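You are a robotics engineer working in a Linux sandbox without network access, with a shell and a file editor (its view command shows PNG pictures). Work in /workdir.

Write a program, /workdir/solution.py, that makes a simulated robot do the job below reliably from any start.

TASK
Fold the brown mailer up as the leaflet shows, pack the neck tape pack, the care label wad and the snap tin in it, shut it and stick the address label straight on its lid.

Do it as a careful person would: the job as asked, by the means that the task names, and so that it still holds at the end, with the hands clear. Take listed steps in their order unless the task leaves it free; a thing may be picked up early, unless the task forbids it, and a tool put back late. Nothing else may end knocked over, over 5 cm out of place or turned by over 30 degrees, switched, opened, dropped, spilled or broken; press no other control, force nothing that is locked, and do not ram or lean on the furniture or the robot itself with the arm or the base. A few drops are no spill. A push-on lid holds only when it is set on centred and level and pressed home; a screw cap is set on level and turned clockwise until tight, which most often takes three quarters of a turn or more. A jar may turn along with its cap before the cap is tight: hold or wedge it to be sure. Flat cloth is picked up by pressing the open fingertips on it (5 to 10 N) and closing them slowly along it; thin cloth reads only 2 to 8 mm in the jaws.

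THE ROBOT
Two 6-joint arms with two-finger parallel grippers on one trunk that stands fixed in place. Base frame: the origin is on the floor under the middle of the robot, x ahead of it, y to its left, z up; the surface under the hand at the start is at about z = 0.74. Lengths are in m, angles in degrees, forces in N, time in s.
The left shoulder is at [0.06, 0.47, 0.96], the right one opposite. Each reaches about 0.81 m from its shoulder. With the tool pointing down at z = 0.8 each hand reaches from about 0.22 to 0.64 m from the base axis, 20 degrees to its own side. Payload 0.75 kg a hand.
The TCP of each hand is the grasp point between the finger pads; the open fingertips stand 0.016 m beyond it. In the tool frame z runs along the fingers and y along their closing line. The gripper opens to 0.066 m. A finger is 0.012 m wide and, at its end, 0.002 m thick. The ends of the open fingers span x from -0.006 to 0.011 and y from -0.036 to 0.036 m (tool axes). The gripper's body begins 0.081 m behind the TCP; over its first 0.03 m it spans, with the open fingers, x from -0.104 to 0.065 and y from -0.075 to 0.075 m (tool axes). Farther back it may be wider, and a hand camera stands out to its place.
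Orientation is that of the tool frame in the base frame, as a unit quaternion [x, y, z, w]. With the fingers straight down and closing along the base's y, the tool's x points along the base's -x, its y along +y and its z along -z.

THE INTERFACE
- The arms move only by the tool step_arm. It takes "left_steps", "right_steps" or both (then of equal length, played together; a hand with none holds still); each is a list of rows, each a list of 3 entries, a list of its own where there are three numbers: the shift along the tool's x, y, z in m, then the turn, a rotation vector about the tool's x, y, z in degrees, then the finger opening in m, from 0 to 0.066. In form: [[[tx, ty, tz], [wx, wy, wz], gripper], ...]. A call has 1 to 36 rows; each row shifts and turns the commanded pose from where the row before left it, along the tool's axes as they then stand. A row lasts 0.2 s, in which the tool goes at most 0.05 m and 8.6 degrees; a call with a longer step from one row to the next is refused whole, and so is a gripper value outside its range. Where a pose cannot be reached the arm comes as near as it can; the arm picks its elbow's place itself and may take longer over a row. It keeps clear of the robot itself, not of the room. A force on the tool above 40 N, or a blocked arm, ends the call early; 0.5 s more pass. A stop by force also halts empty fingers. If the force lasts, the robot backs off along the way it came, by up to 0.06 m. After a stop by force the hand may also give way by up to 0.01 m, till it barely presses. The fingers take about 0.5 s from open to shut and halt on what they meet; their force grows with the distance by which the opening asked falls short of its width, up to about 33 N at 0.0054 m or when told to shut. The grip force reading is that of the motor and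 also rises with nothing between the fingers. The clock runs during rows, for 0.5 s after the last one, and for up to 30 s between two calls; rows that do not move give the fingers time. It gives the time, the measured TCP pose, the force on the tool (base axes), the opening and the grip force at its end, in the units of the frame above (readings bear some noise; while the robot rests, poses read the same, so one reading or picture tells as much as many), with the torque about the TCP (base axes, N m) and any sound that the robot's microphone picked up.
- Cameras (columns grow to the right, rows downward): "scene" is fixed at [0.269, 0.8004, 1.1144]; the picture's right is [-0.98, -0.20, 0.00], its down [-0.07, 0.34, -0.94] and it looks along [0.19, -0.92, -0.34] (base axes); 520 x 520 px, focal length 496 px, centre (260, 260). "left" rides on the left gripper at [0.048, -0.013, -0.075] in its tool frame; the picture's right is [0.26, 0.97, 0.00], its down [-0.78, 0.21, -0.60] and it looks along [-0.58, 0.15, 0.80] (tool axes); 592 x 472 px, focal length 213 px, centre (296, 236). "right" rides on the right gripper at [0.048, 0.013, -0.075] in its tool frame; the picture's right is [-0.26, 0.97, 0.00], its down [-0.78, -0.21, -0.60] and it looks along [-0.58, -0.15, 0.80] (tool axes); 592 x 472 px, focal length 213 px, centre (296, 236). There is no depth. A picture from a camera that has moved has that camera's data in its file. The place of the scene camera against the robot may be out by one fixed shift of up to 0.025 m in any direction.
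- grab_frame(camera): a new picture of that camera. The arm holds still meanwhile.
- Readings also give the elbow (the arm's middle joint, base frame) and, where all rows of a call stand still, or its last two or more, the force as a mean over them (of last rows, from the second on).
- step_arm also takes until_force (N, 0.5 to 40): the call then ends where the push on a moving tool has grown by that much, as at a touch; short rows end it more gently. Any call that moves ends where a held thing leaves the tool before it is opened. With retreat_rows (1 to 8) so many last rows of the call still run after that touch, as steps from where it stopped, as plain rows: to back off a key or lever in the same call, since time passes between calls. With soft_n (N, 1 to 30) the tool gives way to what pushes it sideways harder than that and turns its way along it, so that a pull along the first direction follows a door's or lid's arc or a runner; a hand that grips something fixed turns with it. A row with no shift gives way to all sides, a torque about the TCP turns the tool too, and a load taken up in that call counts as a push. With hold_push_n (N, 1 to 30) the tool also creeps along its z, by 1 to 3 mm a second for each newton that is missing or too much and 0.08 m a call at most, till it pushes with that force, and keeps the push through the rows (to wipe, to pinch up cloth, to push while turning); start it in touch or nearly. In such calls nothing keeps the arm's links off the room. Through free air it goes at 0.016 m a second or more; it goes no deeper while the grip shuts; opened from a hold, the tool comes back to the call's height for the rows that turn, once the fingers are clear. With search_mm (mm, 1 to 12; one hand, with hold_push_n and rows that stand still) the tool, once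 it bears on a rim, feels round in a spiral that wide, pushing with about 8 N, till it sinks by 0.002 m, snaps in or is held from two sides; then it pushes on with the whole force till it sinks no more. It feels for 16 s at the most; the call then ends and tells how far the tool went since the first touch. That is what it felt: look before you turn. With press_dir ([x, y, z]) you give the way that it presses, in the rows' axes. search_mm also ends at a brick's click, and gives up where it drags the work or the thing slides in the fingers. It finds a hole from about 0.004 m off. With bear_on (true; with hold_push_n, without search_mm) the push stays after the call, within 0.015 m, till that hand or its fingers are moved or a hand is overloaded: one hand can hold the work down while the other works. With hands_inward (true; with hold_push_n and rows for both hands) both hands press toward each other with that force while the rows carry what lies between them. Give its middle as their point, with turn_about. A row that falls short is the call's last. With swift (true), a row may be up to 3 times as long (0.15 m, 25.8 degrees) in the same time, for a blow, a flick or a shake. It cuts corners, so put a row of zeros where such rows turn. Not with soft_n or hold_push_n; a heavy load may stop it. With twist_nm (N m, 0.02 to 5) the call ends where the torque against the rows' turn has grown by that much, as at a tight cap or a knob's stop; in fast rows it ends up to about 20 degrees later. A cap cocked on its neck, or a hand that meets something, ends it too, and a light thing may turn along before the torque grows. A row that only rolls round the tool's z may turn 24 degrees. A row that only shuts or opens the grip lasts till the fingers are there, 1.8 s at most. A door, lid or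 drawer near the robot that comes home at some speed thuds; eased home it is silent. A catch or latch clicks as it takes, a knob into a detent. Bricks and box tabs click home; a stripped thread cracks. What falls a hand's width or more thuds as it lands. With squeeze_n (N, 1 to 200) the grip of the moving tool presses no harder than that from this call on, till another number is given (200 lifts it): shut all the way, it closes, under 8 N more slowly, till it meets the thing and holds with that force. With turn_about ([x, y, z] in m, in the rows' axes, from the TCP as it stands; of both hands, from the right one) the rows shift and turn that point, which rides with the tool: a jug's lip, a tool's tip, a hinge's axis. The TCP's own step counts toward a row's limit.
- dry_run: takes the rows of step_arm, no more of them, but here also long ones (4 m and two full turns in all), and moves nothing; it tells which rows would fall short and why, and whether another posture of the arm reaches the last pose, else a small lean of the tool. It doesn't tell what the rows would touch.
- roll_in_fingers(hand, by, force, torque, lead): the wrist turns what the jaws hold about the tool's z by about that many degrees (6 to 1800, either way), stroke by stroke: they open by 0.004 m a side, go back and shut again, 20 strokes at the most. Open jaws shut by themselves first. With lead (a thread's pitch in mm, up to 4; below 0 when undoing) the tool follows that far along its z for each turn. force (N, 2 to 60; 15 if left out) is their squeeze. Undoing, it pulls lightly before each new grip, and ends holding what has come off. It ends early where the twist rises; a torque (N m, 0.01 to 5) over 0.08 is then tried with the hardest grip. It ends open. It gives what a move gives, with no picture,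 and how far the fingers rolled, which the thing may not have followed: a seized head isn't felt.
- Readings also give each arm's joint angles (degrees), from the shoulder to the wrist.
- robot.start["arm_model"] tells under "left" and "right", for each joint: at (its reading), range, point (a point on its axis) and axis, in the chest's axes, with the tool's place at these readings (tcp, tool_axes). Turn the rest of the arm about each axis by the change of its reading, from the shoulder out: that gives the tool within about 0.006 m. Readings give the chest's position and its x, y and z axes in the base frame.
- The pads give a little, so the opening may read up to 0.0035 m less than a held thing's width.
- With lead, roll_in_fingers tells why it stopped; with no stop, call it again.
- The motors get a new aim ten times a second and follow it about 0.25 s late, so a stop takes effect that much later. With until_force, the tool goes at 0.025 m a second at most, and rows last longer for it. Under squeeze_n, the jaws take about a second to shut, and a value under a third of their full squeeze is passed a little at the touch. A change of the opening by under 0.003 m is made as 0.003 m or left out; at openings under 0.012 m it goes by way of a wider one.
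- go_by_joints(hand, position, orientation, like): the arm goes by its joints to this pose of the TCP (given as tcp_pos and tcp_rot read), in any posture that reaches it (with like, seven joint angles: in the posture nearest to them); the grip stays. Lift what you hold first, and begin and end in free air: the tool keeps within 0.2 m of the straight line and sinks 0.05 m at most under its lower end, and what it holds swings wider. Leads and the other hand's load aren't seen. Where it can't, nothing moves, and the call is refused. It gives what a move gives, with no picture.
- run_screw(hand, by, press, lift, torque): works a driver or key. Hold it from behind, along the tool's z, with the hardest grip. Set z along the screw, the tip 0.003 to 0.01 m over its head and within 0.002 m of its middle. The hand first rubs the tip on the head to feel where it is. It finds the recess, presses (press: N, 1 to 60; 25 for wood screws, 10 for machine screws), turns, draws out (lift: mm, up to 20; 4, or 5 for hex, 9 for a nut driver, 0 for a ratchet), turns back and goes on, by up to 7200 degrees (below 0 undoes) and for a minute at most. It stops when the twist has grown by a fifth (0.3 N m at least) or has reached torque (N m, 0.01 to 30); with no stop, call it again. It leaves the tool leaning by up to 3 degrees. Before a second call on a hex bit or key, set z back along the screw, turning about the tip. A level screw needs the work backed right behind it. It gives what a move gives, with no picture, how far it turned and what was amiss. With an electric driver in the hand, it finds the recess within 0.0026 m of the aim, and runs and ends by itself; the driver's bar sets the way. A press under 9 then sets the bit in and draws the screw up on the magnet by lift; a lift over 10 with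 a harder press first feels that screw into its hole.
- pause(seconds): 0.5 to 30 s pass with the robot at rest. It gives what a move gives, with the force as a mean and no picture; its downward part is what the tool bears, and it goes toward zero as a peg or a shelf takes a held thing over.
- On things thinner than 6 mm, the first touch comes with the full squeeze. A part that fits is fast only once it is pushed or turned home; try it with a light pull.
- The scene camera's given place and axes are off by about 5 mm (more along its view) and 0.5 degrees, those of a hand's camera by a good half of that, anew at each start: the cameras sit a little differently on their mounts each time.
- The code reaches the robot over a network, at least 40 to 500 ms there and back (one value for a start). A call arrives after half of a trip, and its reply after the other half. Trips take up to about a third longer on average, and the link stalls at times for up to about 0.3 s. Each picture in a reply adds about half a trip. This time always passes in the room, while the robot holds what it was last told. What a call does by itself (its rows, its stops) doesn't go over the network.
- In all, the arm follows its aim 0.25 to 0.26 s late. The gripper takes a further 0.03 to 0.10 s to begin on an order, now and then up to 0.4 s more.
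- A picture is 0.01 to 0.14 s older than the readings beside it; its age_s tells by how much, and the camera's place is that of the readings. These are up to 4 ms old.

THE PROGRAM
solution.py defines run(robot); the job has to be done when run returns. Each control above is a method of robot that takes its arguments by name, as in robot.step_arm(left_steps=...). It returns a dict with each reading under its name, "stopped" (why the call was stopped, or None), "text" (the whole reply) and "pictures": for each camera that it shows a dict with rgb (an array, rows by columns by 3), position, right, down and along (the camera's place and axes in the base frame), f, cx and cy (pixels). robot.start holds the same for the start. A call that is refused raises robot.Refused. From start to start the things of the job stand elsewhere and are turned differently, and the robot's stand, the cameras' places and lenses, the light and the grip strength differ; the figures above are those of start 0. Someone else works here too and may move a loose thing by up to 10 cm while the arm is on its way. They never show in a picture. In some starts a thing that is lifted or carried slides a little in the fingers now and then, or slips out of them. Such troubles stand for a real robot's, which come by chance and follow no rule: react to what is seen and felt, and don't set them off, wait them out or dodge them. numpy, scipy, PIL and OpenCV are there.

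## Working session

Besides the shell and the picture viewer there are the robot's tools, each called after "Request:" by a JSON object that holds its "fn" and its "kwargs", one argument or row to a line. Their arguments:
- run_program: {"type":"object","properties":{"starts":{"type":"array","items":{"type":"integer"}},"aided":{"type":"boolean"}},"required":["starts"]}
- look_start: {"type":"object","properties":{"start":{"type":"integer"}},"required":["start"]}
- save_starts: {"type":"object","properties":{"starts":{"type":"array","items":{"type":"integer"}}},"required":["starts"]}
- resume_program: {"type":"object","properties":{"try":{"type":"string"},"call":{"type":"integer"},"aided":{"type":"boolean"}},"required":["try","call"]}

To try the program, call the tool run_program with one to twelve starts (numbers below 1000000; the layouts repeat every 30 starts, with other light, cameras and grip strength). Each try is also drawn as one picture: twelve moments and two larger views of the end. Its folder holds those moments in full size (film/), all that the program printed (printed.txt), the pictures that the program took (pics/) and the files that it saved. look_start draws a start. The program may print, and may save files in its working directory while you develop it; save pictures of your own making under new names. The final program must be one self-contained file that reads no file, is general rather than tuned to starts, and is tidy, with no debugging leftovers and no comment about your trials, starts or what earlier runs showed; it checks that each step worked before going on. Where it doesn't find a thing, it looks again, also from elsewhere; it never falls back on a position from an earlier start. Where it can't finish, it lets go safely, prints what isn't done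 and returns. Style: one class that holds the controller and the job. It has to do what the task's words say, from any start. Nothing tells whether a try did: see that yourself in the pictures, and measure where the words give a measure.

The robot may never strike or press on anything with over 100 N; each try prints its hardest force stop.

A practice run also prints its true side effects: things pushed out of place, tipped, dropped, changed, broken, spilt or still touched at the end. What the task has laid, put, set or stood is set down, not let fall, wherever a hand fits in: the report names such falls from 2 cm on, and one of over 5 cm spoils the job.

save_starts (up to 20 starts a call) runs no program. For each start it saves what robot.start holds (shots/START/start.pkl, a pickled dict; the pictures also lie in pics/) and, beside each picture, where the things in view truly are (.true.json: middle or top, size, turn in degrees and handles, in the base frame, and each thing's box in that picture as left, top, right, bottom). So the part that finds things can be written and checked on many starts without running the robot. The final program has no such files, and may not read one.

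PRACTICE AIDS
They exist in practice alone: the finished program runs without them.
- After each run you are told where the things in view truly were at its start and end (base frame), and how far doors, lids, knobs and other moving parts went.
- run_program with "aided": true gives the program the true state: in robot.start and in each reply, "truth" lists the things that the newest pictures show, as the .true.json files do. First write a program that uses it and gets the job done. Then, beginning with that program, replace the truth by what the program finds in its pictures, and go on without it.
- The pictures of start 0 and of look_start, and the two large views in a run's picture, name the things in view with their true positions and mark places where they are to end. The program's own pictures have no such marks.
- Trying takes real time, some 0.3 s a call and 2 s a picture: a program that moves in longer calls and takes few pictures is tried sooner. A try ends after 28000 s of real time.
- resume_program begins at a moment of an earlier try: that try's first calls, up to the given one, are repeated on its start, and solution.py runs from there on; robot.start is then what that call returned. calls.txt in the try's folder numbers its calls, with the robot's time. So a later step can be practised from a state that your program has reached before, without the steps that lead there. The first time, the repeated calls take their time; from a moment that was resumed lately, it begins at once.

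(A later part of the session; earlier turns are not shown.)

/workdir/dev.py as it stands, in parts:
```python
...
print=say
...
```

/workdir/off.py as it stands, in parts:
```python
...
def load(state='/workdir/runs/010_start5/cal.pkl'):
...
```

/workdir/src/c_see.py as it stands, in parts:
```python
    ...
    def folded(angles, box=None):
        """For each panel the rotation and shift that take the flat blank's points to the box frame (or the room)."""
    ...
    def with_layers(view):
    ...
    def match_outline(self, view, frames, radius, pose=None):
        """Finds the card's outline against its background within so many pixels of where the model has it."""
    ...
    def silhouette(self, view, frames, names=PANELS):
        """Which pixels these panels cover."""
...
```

```bash
cd /workdir && cat src/f_lid.py src/g_pack.py src/h_label.py; cat dev.py seq.py go.sh mk.sh mock.py last.sh pic.sh ed.py calt.py; ls runs | tail -20
```

```text
    # ---------------------------------------------------------------- lid flaps and shutting

    def bend_flap(self, hand, flap, spot, skews, camera, angle):
        """Pinches a flap of the lid and turns it inward; it springs back to a good half of the angle."""
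        name = flap if flap == "tuck" else f"{hand} {flap}"

        def hold(fold, gap=0.0):
            skew = np.interp(fold, (0, 110), skews)
            turn = pointing((-sin(skew), -cos(skew), 0), camera * np.array([-cos(skew), sin(skew), 0]))
            panel = name.replace("right", "left")
            return self.riding(pose((*spot, 1.5), turn, gap), panel, {**self.angles, panel: fold})

        start = hold(self.angles[name], 40)
        self.reach(hand, drawn_back(start, 0.05))
        self.play(hand, start, speed=0.08)
        self.pinch(hand, flap)
        self.play(hand, *map(hold, np.linspace(self.angles[name], angle, 7)), speed=0.06, free=False, wait=10)
        self.snap(name, hand)  #D
        self.angles[name] = 0.56 * angle
        self.play(hand, *map(hold, np.linspace(angle, self.angles[name], 4)), speed=0.06, free=False)
        self.grip(hand, 24)
        self.move({hand: drawn_back(self.aim[hand], 0.05)})

    def crimp_wing(self, hand, angle):
        """Pushes a wing over and squeezes it against the lid, with one finger behind the lid."""
        def squeeze(fold, radius=40.0, play=0.0):
            v, w = 81.6 + radius * cos(fold) + 1.5 * sin(fold), 1.5 + radius * sin(fold) - 1.5 * cos(fold)
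            turn = pointing((-sin(20), -cos(20), 0), np.array([-1.0, 0, 0]))
            return self.riding(pose((186, v + 2, w), turn, w + play, finger=np.sign(turn[2, 1])), "lid", self.angles)

        start = squeeze(self.angles[f"{hand} wing"] - 22, play=22)
        self.reach(hand, drawn_back(start, 0.03))
        self.play(hand, start, *[squeeze(fold, play=12) for fold in np.linspace(self.angles[f"{hand} wing"], 118, 5)],
                  speed=0.05, free=False)
        self.snap("pushed", hand)  #D
        self.play(hand, *map(squeeze, np.linspace(122, angle, 6)), speed=0.02, free=False, wait=2)
        self.say("crimp", self.reading[f"{hand}_finger_gap"], self.aim[hand].gap)  #D
        self.wait(10)
        self.snap("crimped", hand)  #D
        self.play(hand, *[squeeze(fold, play=8) for fold in (150, 135, 120, 100, 80)], speed=0.05, free=False)
        self.move({hand: drawn_back(self.aim[hand], 0.04)})
        self.angles[f"{hand} wing"] = 0.595 * angle

    def fold_lid_flaps(self, hand):
        """Folds in the wing on this side, and with the left hand the tuck flap too."""
        wing = f"{hand} wing"
        self.stand_by(hand)
        self.hold_wall(OTHER[hand])
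        self.glance([hand], {"lid": (-45, -10), wing: (-10, 30)})
        if hand == "left":
            self.bend_flap(hand, "tuck", (271, 58), (25, 20), -1, 115)
            self.stand_by(hand)
            self.glance([hand], {"lid": (-45, -10), "tuck": (40, 90), wing: (0, 30)})
        self.bend_flap(hand, "wing", (186, 122), (55, 25), 1, 105)
        self.crimp_wing(hand, 160)
        self.leave_wall(OTHER[hand])
        self.observe({"lid": (-45, -10), "tuck": (40, 90), wing: (60, 120)})

    def pin_wall(self, hand):
        """Presses on top of a side wall from outside, clear of the wing that is to slide in beside it."""
        aim = pose((12, 89.5, 66.5), facing(-90, 38, -90), 0)
        self.reach(hand, drawn_back(aim, 0.05))
        self.play(hand, shifted(aim, UP * 0.006), speed=0.06)
        self.settle(hand)
        self.play(hand, aim, pushing(aim, 0, 0, -15), speed=0.02, free=False, wait=1)
        self.relax(hand)

    def shut_lid(self, hand):
        """Draws the lid forward, then nips lid and tuck flap so that the flap dips in behind the front wall."""
        def on(panel, u, lid, tuck=0.0):
            return 1000 * self.riding(pose((u, 34, 0), DOWN), panel, {"back": 90, "lid": lid, "tuck": tuck}).p

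        def finger(spot, far, lean, gap):
            turn = ry(-lean) @ facing(-90, 4)
            return pose(spot, turn, gap, finger=far * np.sign(turn[0, 1]))

        def draw(lid):
            return finger(on("lid", 211, lid) + (np.interp(lid, (0, 45), (10, 2)), 0, 0), -1, 0, 20)

        def nip(lid, tuck, force=0.0):
            chord = on("lid", 187, lid) - on("tuck", 266, lid, tuck)
            lean = max(-10, np.degrees(np.arctan2(chord[2], chord[0])))
            aim = finger(on("tuck", 266, lid, tuck), -1, lean, min(66, np.linalg.norm(chord)))
            return pushing(aim, *aim.turn[:, 2] * force)

        def shut(lid, lean=0):
            return pushing(finger(on("lid", 187, lid), 1, lean, 62), 0, 0, -3)

        behind = draw(self.angles["lid"] - 8)
        self.reach(hand, drawn_back(behind, 0.085))
        self.play(hand, behind, speed=0.08)
        self.play(hand, *map(draw, np.linspace(self.angles["lid"], 52, 9)), speed=0.06, free=False, wait=10)
        self.snap("drawn", hand)  #D
        tuck = self.angles["tuck"]
        self.play(hand, draw(38), draw(24), shifted(draw(24), UP * 0.04), shifted(nip(24, tuck), UP * 0.02), speed=0.08)
        self.snap("over", hand, "scene")  #D
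        for stage in ([nip(24, tuck), nip(35, tuck + 8, 1), nip(44, 80, 2)], [nip(47, 95, 3), nip(50, 108, 4), nip(52, 119, 5)],
                      [nip(58, 119, 5), nip(65, 115, 5)], [shut(68, 15), shut(80, 8)], [shut(90), pushing(shut(90), 0, 0, -10)]):
            self.play(hand, *stage, speed=0.04, free=False, wait=2)
            self.snap("shutting", hand, "scene"); self.say("aim", 1000 * self.to_box(self.aim[hand].p), self.aim[hand].gap, self.reading[f"{hand}_finger_gap"])  #D

    # ---------------------------------------------------------------- packing

    @staticmethod
    def item_grip(lean, gap):
        """The fingers astride an item, in the item's frame: the origin under its middle, x along it."""
        return pose((2, 0, 6.5), facing(0, lean), gap)

    def pick(self, name, place, yaw):
        """Takes an item across its width. Returns whether it is in the fingers."""
        width = ITEMS[name].size[1]
        headings = yaw + (np.arange(0, 360, 30) if name == "snap tin" else np.array([0, 180]))
        aims = [moved(self.item_grip(17, min(66, width + 20)), rz(heading), place) for heading in headings]
        aim = max(aims, key=lambda aim: self.comfort("left", aim))
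        self.travel("left", drawn_back(aim, 0.06))
        self.move({"left": drawn_back(aim, 0.022)}, speed=0.06)
        self.settle("left")
        self.move({"left": aim}, speed=0.04)
        gap = self.grip("left", 0, wait=6, squeeze_n=12)
        self.say("held", name, gap)  #D
        self.move({"left": shifted(self.aim["left"], UP * 0.03)}, speed=0.05, carrying=True)
        return abs(1000 * self.reading["left_finger_gap"] - width) < 6

    def stow(self, name):
        """Sets the item down in the box; near a side wall it is tilted so that the fingers clear that wall."""
        (_, width, _), berth, tilt = ITEMS[name]
        edge = np.array([0, -np.sign(tilt) * width / 2000, 0])
        down = moved(self.item_grip(17, 0), rx(tilt), edge - rx(tilt) @ edge + (0.005, berth / 1000, CARD))
        over = drawn_back(down, 0.085)
        self.play("left", pose((-20, 150, 100), facing(-10, 20)), over, speed=0.1, carrying=True)
        self.snap("over", "left", "right")  #D
        self.play("left", drawn_back(down, 0.012), speed=0.05, carrying=True)
        self.settle("left")
        self.play("left", pushing(down, 0, 0, -2), speed=0.02, free=False, wait=1)
        self.snap("down", "left", "right")  #D
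        self.grip("left", width + 8, squeeze_n=200)
        self.play("left", drawn_back(down, 0.02)._replace(gap=None), speed=0.03)
        self.play("left", over._replace(gap=None), speed=0.08)

    # ---------------------------------------------------------------- the label

    @staticmethod
    def label_grip(along, height, gap=0.0):
        """The lower fingertip at the label's right end, in a frame under the label's middle with y along it."""
        turn = rz(90) @ ry(28) @ rz(-14) @ pointing((1, 0, 0), np.array([0, 1.0, 0]))
        return pose((-11, along, height), turn, gap, finger=-np.sign(turn[2, 1]))

    def peel_label(self, place, yaw):
        """Lifts the label's overhanging end on one finger, pinches it and peels the label off along its length."""
        def at(*stage):
            return moved(self.label_grip(*stage), rz(yaw), place)

        under = at(-30, -13, 28)
        self.travel("right", drawn_back(under, 0.06))
        self.move({"right": drawn_back(under, 0.025)}, speed=0.05)
        self.settle("right")
        self.move({"right": under}, speed=0.03)
        self.move({"right": [at(-28, -4, 16), at(-27, 2, 9), at(-26.5, 7, 7)]}, speed=0.02, free=False)
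        self.grip("right", 0)
        self.move({"right": [at(-26, 12), at(-22, 24), at(-16, 39), at(-10, 70)]}, speed=0.03, free=False)

    def lay_label(self):
        """Rolls the label onto the lid from its free end, and pins that end while the fingers come away."""
        def at(along, height, gap=0.0):
            return self.placed(self.label_grip(along, 65 + height, gap), 1)

        self.move({"right": at(-17, 70)}, speed=0.1)
        self.move({"right": at(-17, 50)}, speed=0.05)
        self.settle("right")
        self.move({"right": [at(-17, 38), at(-21, 29), at(-25, 18), at(-27, 8)]}, speed=0.02, free=False)
        pin = pose((0, 26, 65), facing(-90, 30), 20)
        self.reach("left", drawn_back(pin, 0.04))
        self.play("left", shifted(pin, UP * 0.005), speed=0.05)
        self.play("left", pushing(pin, 0, 0, -8), speed=0.02, free=False, wait=1)
        self.move({"right": at(-27, 7, 10)}, speed=0.02, free=False, wait=3)
        self.move({"right": at(-60, 7, 10)}, speed=0.02, free=False)
        self.move({"right": at(-90, 50, 10)}, speed=0.08)
        self.stand_by("right")
        self.let_up("left", back=0.004)

    def press_label(self):
        """Dabs the label down all along; stroking would drag the box."""
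        for along in np.linspace(38, -38, 9):
            dab = pose((0, along, 65), facing(-90, 30), 20)
            self.play("left", shifted(dab, UP * 0.008), speed=0.05, free=False)
            self.play("left", dab, pushing(dab, 0, 0, -9), speed=0.03, free=False, wait=2)
            self.play("left", shifted(dab, UP * 0.008), speed=0.03, free=False)

import pickle as _pk, time as _time, os as _os
np.set_printoptions(linewidth=220, suppress=True, precision=1)
class Spy:
    strict=False
    def __init__(s, robot):
        s.r=robot; s.start=robot.start; s.Refused=robot.Refused; s.n=0; s.truth={}; s.last=robot.start; s.note(robot.start); s.pics=0; s.job=None
    def note(s, r):
        for t in r.get('truth') or []: s.truth[t['name'].replace('brown mailer ','')]=dict(t,n=s.n)
    def __getattr__(s, name):
        f=getattr(s.r,name)
        def g(**k):
            r=f(**k); s.n+=1; s.note(r); s.last=r
            if s.job is not None and name!='grab_frame': s.job.trace(r,name,k)
            if r.get('stopped'):
                say('  STOP',s.n,name,r['stopped'][:110])
                if s.strict and 'left the tool' not in r['stopped']: raise SystemExit
            for line in r['text'].split('\n'):
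                if not line.startswith(('time_s','left_','right_','chest','left joints','right joints','taken','stopped','stops so far')): say('  text',s.n,line[:160])
            return r
        return g
_trace=open('trace.txt','w')
_out=open('out.txt','w')
def say(*a):
    import builtins; builtins.print(*a,file=_out,flush=True)
print=say
SHORT={'front wall':'F','back wall':'B','lid':'L','tuck flap':'T','left front ear':'lfe','left back ear':'lbe','right front ear':'rfe','right back ear':'rbe','left outer wall':'lo','left wall top':'lt','left inner wall':'li','right outer wall':'ro','right wall top':'rt','right inner wall':'ri','left lid wing':'lw','right lid wing':'rw'}
LONG={'front wall':'front','back wall':'back','lid':'lid','tuck flap':'tuck','left outer wall':'left outer','left wall top':'left top','left inner wall':'left inner','right outer wall':'right outer','right wall top':'right top','right inner wall':'right inner','left lid wing':'left wing','right lid wing':'right wing'}
class Dev(MailerJob):
    quiet=[k for k in SHORT if "ear" in k or "outer" in k or "top" in k or "inner" in k]
    def __init__(s, robot, state=None):
        s.spy=Spy(robot); s.k=0; s.clicks=0; s.rehearsal=None; s.spy.job=s
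        if state is None: super().__init__(s.spy)
        else:
            d=_pk.load(open(state,'rb')); s.__dict__.update({k:Aim(*v[1:]) if isinstance(v,tuple) and isinstance(v[0],str) and v[0]=='Aim' else v for k,v in d['d'].items()}); s.aim={h:Aim(*a) for h,a in s.aim.items()}; s.spy.n=d['n']; s.spy.truth=d['truth']; s.robot=s.spy; s.prepare_model(); s.truth_obstacles()
    def mark(s, name):
        d={k:v for k,v in s.__dict__.items() if k not in('robot','spy','cover','edge','face','distances','k')}
        d['aim']={h:tuple(a) for h,a in s.aim.items()}
        d={k:('Aim',)+tuple(v) if isinstance(v,Aim) else v for k,v in d.items()}
        d['reading']={k:v for k,v in s.reading.items() if k!='pictures'}
        _pk.dump(dict(d=d,n=s.spy.n,truth=s.spy.truth),open(f'{name}.pkl','wb')); say('MARK',name,'call',s.spy.n,'t',s.reading['time_s'])
    def tell(s, tag=''):
        T=s.spy.truth; m=T.get('brown mailer'); o=''
        if m: o+=f"box {m['centre']} {m['yaw']+90:.0f} t{m['tilt']} "
        o+=' '.join(f"{SHORT[k]}={t['now']:.0f}"+('' if t['n']==s.spy.n else '?') for k,t in sorted(T.items(),key=lambda kv:list(SHORT).index(kv[0]) if kv[0] in SHORT else 0) if k in SHORT and abs(t["now"])>0.7 and k not in s.quiet)
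        say(f'[{s.spy.n}]',tag,o,'|',' '.join(f"{h[0]}{s.to_box(s.tip(h)[0])*1000} F{np.round(s.force(h)).astype(int)}" for h in HANDS if s.tip(h)[0][2]<0.96))
    def snap(s, tag, *cams):
        if s.rehearsal is not None: return
        n0=s.spy.n; vs=[s.look(c) for c in cams or ('scene',)]; s.keep(vs,tag)
        for t in s.spy.truth.values():
            if t['n']>n0: t['n']=s.spy.n
        s.tell(tag); return vs
    def true_angles(s):
        for k,t in s.spy.truth.items():
            if k in SHORT: s.angles[LONG.get(k,k)]=t['now']
    def force(s,h): return np.array(s.reading[f'{h}_wrist_force'])
    def say(s,*a):
        if s.rehearsal is None: say('   ',*a)
    def seen(s,views,names=()):
        s.keep(views,'see'); n0=s.spy.n-len(views)
        for t in s.spy.truth.values():
            if t['n']>n0: t['n']=s.spy.n
        s.tell('see'); say('      fit',s.box*(1000,1000,1),{k:round(float(s.angles[k]),1) for k in names or ()})
        _pk.dump(([{k:v for k,v in w.items() if k not in('blue','brown','dark','card')} for w in views],s.box,dict(s.angles),dict(s.spy.truth)),open(f'view{s.spy.n}.pkl','wb'))
    def keep(s,views,tag):
        for v in views:
            s.k+=1; im=v['rgb'] if v['camera']=='scene' else v['rgb'][::-1,::-1]
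            im=np.ascontiguousarray(im[...,::-1]); cv2.putText(im,f'{s.k} {tag} {s.spy.n}',(6,18),0,0.6,(0,255,255),2); cv2.imwrite(f's{s.k:03d}.png',im)
    def truth_obstacles(s,T=None):
        T=T or s.spy.truth; B=[((0.47,-0.47),0,(160,160,60)),((0.69,-0.445),0,(160,160,90))]
        if 'address label' in T:
            t=T['address label']; c=np.array(t['centre'][:2]); y=t['yaw']+90
            B+=[(c,y,(44,89,76)),(c+rz(y)[:2,0]*0.061,y,(118,120,75))]
        if 'snap tin' in T:
            t=T['snap tin']; c=np.array(t['centre'][:2]); y=t['yaw']
            B+=[(c,y,(110,190,8)),(c,y,(72,178,26))]
        s.map_room(B)
    def dump(s,views,tag):
        s.keep(views,tag)
        _pk.dump(([{k:v for k,v in w.items() if k not in('blue','brown','dark','card')} for w in views],s.box,dict(s.angles),dict(s.spy.truth),dict(s.mount),{h:tuple(s.tip(h))+(s.reading[f'{h}_finger_gap'],) for h in HANDS}),open(f'{tag}{s.spy.n}.pkl','wb'))
    def trace(s,r,name,k):
        import traceback
        s.reading=r; fn=[f.name for f in traceback.extract_stack() if f.name not in('g','send','move','play','play_both','trace','run','go','<lambda>','perform','<module>','reach')][-2:]
        o=f"{s.spy.n} t{r['time_s']:.0f} {'>'.join(fn)} "
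        for h in HANDS:
            if f'{h}_steps' in k or k.get('hand')==h or name=='pause':
                p,t=s.tip(h); o+=f"{h[0]}x{len(k.get(h+'_steps',()))} {1000*s.to_box(p)} F{np.round(s.force(h)).astype(int)} g{1000*r[h+'_finger_gap']:.1f} "
        _trace.write(o+(r['stopped'] or '')[:200]+'\n'); _trace.flush()
STEPS=[('walls',lambda j:j.perform(methodcaller('raise_walls'))),('lears',lambda j:j.perform(methodcaller('fold_ears','left'))),('ears',lambda j:j.perform(methodcaller('fold_ears','right'))),
 ('left',lambda j:j.perform(methodcaller('roll_left_wall'))),('right',lambda j:j.roll_right_wall()),('lwing',lambda j:j.perform(methodcaller('fold_lid_flaps','left'))),('wings',lambda j:j.perform(methodcaller('fold_lid_flaps','right')))]
def go(robot,state=None,last=None):
    j=Dev(robot,state); names=[n for n,_ in STEPS]
    if state is None:
        j.survey(); j.dump(j.overview('left')+j.overview('right'),'over'); j.truth_obstacles(); j.observe(); j.mark('cal')
    at=_os.path.basename(state or 'cal.pkl')[:-4]
    for n,f in STEPS[names.index(at)+1 if at in names else 0:]:
        f(j); j.mark(n)
        if n==last: break
    return j
#!/bin/bash
# go.sh [TRY mark [last]] : builds solution.py that goes on from that mark
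cd /workdir; cp seq.py e_go.py
if [ -n "$1" ]; then S="'$(ls -d /workdir/runs/$1*)/$2.pkl'"; grep "MARK $2 " runs/$1*/out.txt; else S=None; fi
L=None; [ -n "$3" ] && L="'$3'"
echo "def run(robot): go(robot,$S,$L)" >> e_go.py; ./mk.sh e_go.py
#!/bin/bash
cd /workdir; cat $(LC_ALL=C ls src/*.py) dev.py $1 wrap.py > solution.py; python3 -c "import ast;ast.parse(open('solution.py').read())"
"""runs an experiment's motions without the robot: python3 mock.py eN.py"""
import sys,numpy as np
from off import load
g,_=load()
from scipy.spatial.transform import Rotation
from scipy.spatial import cKDTree
Dev=g['Dev']; Job=g['MailerJob']
SRC=g['SRC'].split('\n')
def where(st):
    st=[f for f in st if f.filename==sys.argv[1] or f.filename=='sol' and f.name not in('play','play_both','reach','travel','move','rows_to')]
    return '>'.join(f.name if f.filename=='sol' else str(f.lineno) for f in st)+(' `'+SRC[st[-1].lineno-1].strip()[:60]+'`' if st[-1].filename=='sol' else '')
class Mock(Dev):
    def __init__(s,robot,state=None):
        class R: start={}; Refused=Exception
        super().__init__(R(),state or '/workdir/runs/010_start5/cal.pkl'); s.robot=s; s.log=[]
    def step_arm(s,**k): return dict(s.reading,stopped=None,left_finger_gap=0.003,right_finger_gap=0.003)
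    def pause(s,**k): return s.reading
    def joints(s,h): return s.planned[h]
    def rows_to(s,hand,aims,gently=False):
        try: out=Job.rows_to(s,hand,aims)
        except g['Setback']:
            for a in aims:
                if s.joints_for(hand,a.p,a.turn) is None: print('  UNREACHABLE',hand,s.to_box(a.p)*1000,s.solve(hand,a.p-0.016*a.turn[:,2],a.turn)); break
            raise
        s.log+=[(hand,a) for a in aims]; return out
    def move(s,paths,**k):
        s.log=[]; Job.move(s,paths,**k)
        if s.rehearsal is not None: return True
        import traceback; ln=where(traceback.extract_stack())
        for h in paths:
            A=[a for hh,a in s.log if hh==h]; H=np.vstack([s.hull(a) for a in A[::2]])
            q=np.array([s.joints_for(h,a.p,a.turn) for a in A[::2]]); R=g['RANGES']
            m=np.c_[np.minimum(q-R[:,0],R[:,1]-q),q[:,2]-25,q[:,4]-8].min(0)
            pl=np.maximum(H[:,0]-0.184,H[:,2]-0.86).min()*1000; ob=s.clearance(H).min()*1000; low=(H[:,2].min()-0.74)*1000
            ot=cKDTree(s.hull(s.aim[g['OTHER'][h]])).query(H)[0].min()*1000
            C=s.card_points(s.angles,s.box); Bd=np.vstack([a.p+g['GRIPPER_BODY']@a.turn.T for a in A[::2]]); dd,ii=cKDTree(C).query(Bd); nm=list(g['PANELS'])[s.face[1][ii[dd.argmin()]]]
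            w=[f'{n}={v:.0f}' for n,v,lim in ((f'ease(j{m.argmin()})',m.min(),8),('plinth',pl,8),('obst',ob,15),('low',low,8),('other',ot,25),(nm,dd.min()*1000,15)) if v<lim]
            if w: print('  line',ln,h,*w)
        return True
    def check(s,*a): pass
    def survey(s): pass
    def dump(s,*a): pass
    def sight_hanging_blank(s): pass
    def look(s,c): return None
    def snap(s,*a): return []
    def tell(s,*a): pass
    def mark(s,*a): pass
    def fit_mailer(s,*a,**k): return np.zeros(9)
    def scan_folds(s,*a,**k): pass
    def seen(s,*a): pass
    def agreement(s,v,angles,box): return -abs(angles.get('floor',0)-24)
g['Dev']=Mock; g['say']=lambda *a:None
exec(compile(open(sys.argv[1]).read(),sys.argv[1],'exec'),g)
try: g['run'](None); print('mock ok')
except g['Setback'] as e:
    import traceback; print('FAILED line',where(traceback.extract_tb(e.__traceback__)),e)
#!/bin/bash
# last.sh [n runs] : prints logs of the last n tries
cd /workdir; for D in $(ls -d runs/*/ | sort | tail -${1:-1}); do echo "=== $D"; cat $D/out.txt | cut -c1-230; done
#!/bin/bash
# pic.sh TRY first last [cols scale]
cd /workdir; python3 - "$@" <<'P'
import sys,glob
from mont import mont
a=sys.argv[1:]; F=sorted(glob.glob(f'runs/{a[0]}*/s[0-9]*.png'))
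if ',' in a[1]: F=[F[int(i)-1] for i in a[1].split(',') if i]
else:
    i,j=int(a[1]),int(a[2]); F=F[i:] if i<0 else F[i-1:j]
mont(F,'dbg/a.png',int(a[3]) if len(a)>3 else 4,float(a[4]) if len(a)>4 else 0.7,rot=False)
P
def sub(path, old, new, count=1):
    path = path if '/' in path or path.startswith(('dev','mock','plan','off')) else 'src/' + path
    s = open(path).read()
    assert s.count(old) >= 1, (path, old[:60], 'missing')
    assert count == 0 or s.count(old) == count, (path, old[:60], s.count(old))
    open(path, 'w').write(s.replace(old, new))
def between(path, start, end, new):
    path = path if '/' in path or path.startswith(('dev','mock','plan','off')) else 'src/' + path
    s = open(path).read()
    i = s.index(start); j = s.index(end, i + 1) if end else len(s)
    open(path, 'w').write(s[:i] + new + s[j:])
from off import load
import numpy as np,glob,json,sys,cv2,time
g,j=load(); globals().update({k:v for k,v in g.items() if not k.startswith('_') and k not in('print','say')})
import pickle
def views_of(run):
    j.mount=pickle.load(open(run+'/cal.pkl','rb'))['d']['mount']; j.errors={h:np.zeros(len(ARM_SPREAD)) for h in HANDS}; V=[]
    for f in sorted(glob.glob(run+'/pics/*.png'))[3:19]:
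        d=json.load(open(f[:-4]+'.json')); c=f.split('_')[-1][:-4]
        v={k:np.array(d[k]) for k in('position','right','down','along')}; v.update(f=d['f'],cx=d['cx'],cy=d['cy'],rgb=cv2.imread(f)[...,::-1].copy(),camera=c)
        place,axes=j.mount[c]; turn=j.given_axes(v)@axes.T; v['q']=j.solve(c,v['position']-turn@place,turn); v['pose']=j.camera_pose(v); V.append(j.with_layers(v))
    return V
if __name__=='__main__':
  for run in sys.argv[1:]:
    V=views_of('runs/'+run); j.angles=dict.fromkeys(PANELS,0.0); print(run,j.find_blank(V[:2]),j.box*(1000,1000,1)); t=time.time()
    S=[v for v in V[2:] if j.sight_on_blank(v,True)]; print([tuple(np.round(v.get('share',(0,0)),2).tolist()) for v in V[2:]])
    print(len(S),j.calibrate(S).round(1),j.box*(1000,1000,1),time.time()-t)
    S=[v for v in V[2:] if j.sight_on_blank(v,False)]; print([tuple(np.round(v.get('share',(0,0)),2).tolist()) for v in V[2:]])
    print(len(S),j.calibrate(S).round(1),j.box*(1000,1000,1),time.time()-t); print({h:j.errors[h][:6].round(1) for h in HANDS})
070_start5
071_start5
072_start5
073_start5
074_start5
075_start5
076_start5
077_start5
078_start5
079_start5
080_start5
081_start8
082_start8
083_start8
084_start8
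085_start8
086_start8
087_start1
087_start12
087_start8
```

```bash
cd /workdir && cat off.py wrap.py && cat > sh.py <<'E'
from off import load
import numpy as np,glob,pickle,sys,re,time
g,j=load()
for run in sys.argv[1:]:
    d=pickle.load(open(f'runs/{run}/cal.pkl','rb'))['d']; j.errors=d['errors']; j.mount=d['mount']
    for f in sorted(glob.glob(f'runs/{run}/view*.pkl'),key=lambda f:int(re.findall(r'view(\d+)',f)[0])):
        V,box,ang,T=pickle.load(open(f,'rb')); V=[j.with_layers(v) for v in V]; fr=j.folded(ang,box)
        m=[j.match_outline(v,fr,2) for v in V]
        cov=[(float(v['card'][j.silhouette(v,fr)>0].sum())/max(1,((j.silhouette(v,fr)>0)&(v['dark']==0)).sum())) for v in V]
        t=T.get('brown mailer')
        print(f.split('/')[-1],[v['camera'][0] for v in V],[round(x[-1],2) for x in m],[len(x[0]) for x in m],np.round(cov,2),np.round(box*(1000,1000,1)),np.round(np.array(t['centre'][:2])*1000),round(t['yaw']+90))
E
python3 sh.py 087_start8 087_start12
```

```text
import glob,pickle,numpy as np,os
os.makedirs('/tmp/off',exist_ok=True)
def load(state='/workdir/runs/010_start5/cal.pkl'):
    g={}
    src=''.join(open(f).read() for f in sorted(glob.glob('/workdir/src/*.py'))+['/workdir/dev.py']); g['SRC']=src
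    src=src.replace("open('moves.pkl'","open('/tmp/off/moves.pkl'").replace("open('trace.txt'","open('/tmp/off/trace.txt'").replace("open('out.txt','w')","__import__('sys').stdout")
    exec(compile(src,'sol','exec'),g)
    class R: start={}; Refused=Exception
    return g,g['Dev'](R(),state)


def check(g,j,tag,aims,angles={}):
    from scipy.spatial.distance import cdist
    C=j.card_points(angles,j.box); names=list(g['PANELS']); P={}; o=tag+': '
    for h,a in aims.items():
        pts=j.hull(a); P[h]=pts; d=cdist(pts,C).min(0)
        near=sorted(((d[j.face[1]==i].min(),n) for i,n in enumerate(names)))[:3]
        q=j.joints_for(h,a.p,a.turn)
        o+=f"{h[0]} q={None if q is None else np.round(q).astype(int)} ease={j.comfort(h,a):.0f} low={1000*(pts[:,2].min()-0.74):.0f} "+' '.join(f'{k}:{v*1000:.0f}' for v,k in near if v<0.02)+' | '
    if len(P)==2: o+=f"hands {1000*cdist(*P.values()).min():.0f}"
    print(o)
def show(b,n=5):
    print(len(b))
    for x in b[:n]: print('   ',round(x[1]*1000),round(x[2]),np.array(x[3])*1000,x[4:7])
_run=run
def run(robot):
    import traceback
    try: _run(robot)
    except SystemExit: say('EXIT')
    except Exception as e: say('ERROR',repr(e)[:200],' > '.join(f'{f.name}:{f.lineno}' for f in traceback.extract_tb(e.__traceback__)[1:]))
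view50.pkl ['l', 'r'] [np.float64(1.01), np.float64(0.98)] [422, 425] [1.  0.9] [304. -36.   4.] [306. -32.] 4
view62.pkl ['l', 'r'] [np.float64(1.01), np.float64(0.98)] [438, 421] [0.9 0.9] [317.  23.   1.] [320.  27.] 1
view68.pkl ['l'] [np.float64(1.01)] [102] [1.] [319.  24.   2.] [320.  27.] 1
view74.pkl ['l'] [np.float64(0.94)] [134] [1.] [320.  25.   1.] [321.  27.] 0
view76.pkl ['l'] [np.float64(0.98)] [100] [1.] [321.  24.   1.] [321.  27.] 0
view82.pkl ['l'] [np.float64(0.89)] [123] [1.] [322.  25.   0.] [322.  28.] -1
view103.pkl ['r'] [np.float64(0.96)] [148] [0.9] [318.  26.   1.] [320.  27.] 1
view112.pkl ['l', 'r'] [np.float64(0.08), np.float64(0.72)] [3, 285] [1.  0.9] [319.  29.   1.] [325.  31.] 1
view117.pkl ['r'] [np.float64(0.71)] [155] [1.] [326.  37.   1.] [328.  30.] 1
view119.pkl ['r'] [np.float64(0.64)] [139] [1.] [333.  32.   2.] [335.  30.] 1
view134.pkl ['r'] [np.float64(0.73)] [222] [0.9] [328.  31.   2.] [326.  27.] 1
view154.pkl ['l', 'r'] [np.float64(0.75), np.float64(0.9)] [284, 360] [0.9 0.9] [321.  26.   2.] [323.  30.] 2
view187.pkl ['l', 'r'] [np.float64(0.81), np.float64(1.06)] [336, 317] [1.  0.9] [324.  25.   1.] [326.  28.] 1
view220.pkl ['l', 'r'] [np.float64(0.81), np.float64(1.09)] [297, 305] [0.9 1. ] [322.  26.   1.] [324.  28.] 1
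view227.pkl ['l'] [np.float64(0.93)] [89] [1.] [324.  26.   1.] [324.  28.] 1
view236.pkl ['l'] [np.float64(0.88)] [92] [1.] [325.  22.   1.] [325.  23.] 0
view262.pkl ['l', 'r'] [np.float64(0.55), np.float64(1.06)] [142, 344] [0.9 1. ] [324.  16.   2.] [329.  21.] 1
view271.pkl ['r'] [np.float64(0.84)] [83] [0.8] [327.  16.   2.] [330.  18.] 1
view280.pkl ['r'] [np.float64(0.91)] [88] [0.8] [327.  18.   2.] [329.  21.] 1
view309.pkl ['l', 'r'] [np.float64(0.72), np.float64(1.1)] [290, 310] [0.9 0.9] [326.  19.   2.] [330.  24.] 1
view318.pkl ['l'] [np.float64(0.79)] [249] [0.9] [326.  17.   1.] [329.  21.] 1
view328.pkl ['l'] [np.float64(1.02)] [343] [1.] [324.  17.   1.] [329.  21.] 2
view351.pkl ['l', 'r'] [np.float64(1.01), np.float64(1.25)] [389, 328] [1.  0.9] [326.  18.   1.] [329.  22.] 1
view360.pkl ['r'] [np.float64(1.1)] [193] [1.] [327.  16.   2.] [330.  19.] 2
view383.pkl ['l', 'r'] [np.float64(1.07), np.float64(1.31)] [436, 278] [1.  0.9] [327.  15.   1.] [330.  19.] 1
view50.pkl ['l', 'r'] [np.float64(1.12), np.float64(0.97)] [407, 377] [0.9 0.3] [318. 149. -37.] [319. 144.] -38
view62.pkl ['l', 'r'] [np.float64(0.08), np.float64(0.15)] [31, 64] [0.7 0.6] [300.  87.  -6.] [313. 122.] -36
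view74.pkl ['l', 'r'] [np.float64(0.13), np.float64(0.21)] [55, 90] [0.7 0.5] [304.  88.  -4.] [321. 136.] -36
view86.pkl ['l', 'r'] [np.float64(0.16), np.float64(0.21)] [66, 90] [0.8 0.4] [307.  93.  -1.] [326. 150.] -36
view92.pkl ['l'] [np.float64(0.02)] [3] [0.8] [306.  92.  -2.] [326. 150.] -36
view98.pkl ['l'] [np.float64(0.04)] [5] [0.8] [305.  92.  -2.] [326. 150.] -36
view100.pkl ['l'] [np.float64(0.06)] [6] [0.8] [304.  93.  -2.] [326. 150.] -36
view106.pkl ['l'] [np.float64(0.08)] [10] [0.9] [300.  93.  -2.] [326. 149.] -36
view108.pkl ['l'] [np.float64(0.07)] [7] [0.9] [297.  94.  -2.] [326. 149.] -36
view114.pkl ['l'] [np.float64(0.09)] [11] [0.9] [296.  94.  -3.] [326. 149.] -36
view116.pkl ['l'] [np.float64(0.08)] [7] [0.9] [295.  95.  -4.] [326. 149.] -36
view122.pkl ['l'] [np.float64(0.06)] [7] [0.9] [293.  94.  -5.] [326. 149.] -36
view124.pkl ['l'] [np.float64(0.05)] [6] [0.9] [293.  94.  -5.] [326. 149.] -36
view130.pkl ['l'] [np.float64(0.04)] [5] [0.9] [293.  94.  -5.] [326. 149.] -36
```

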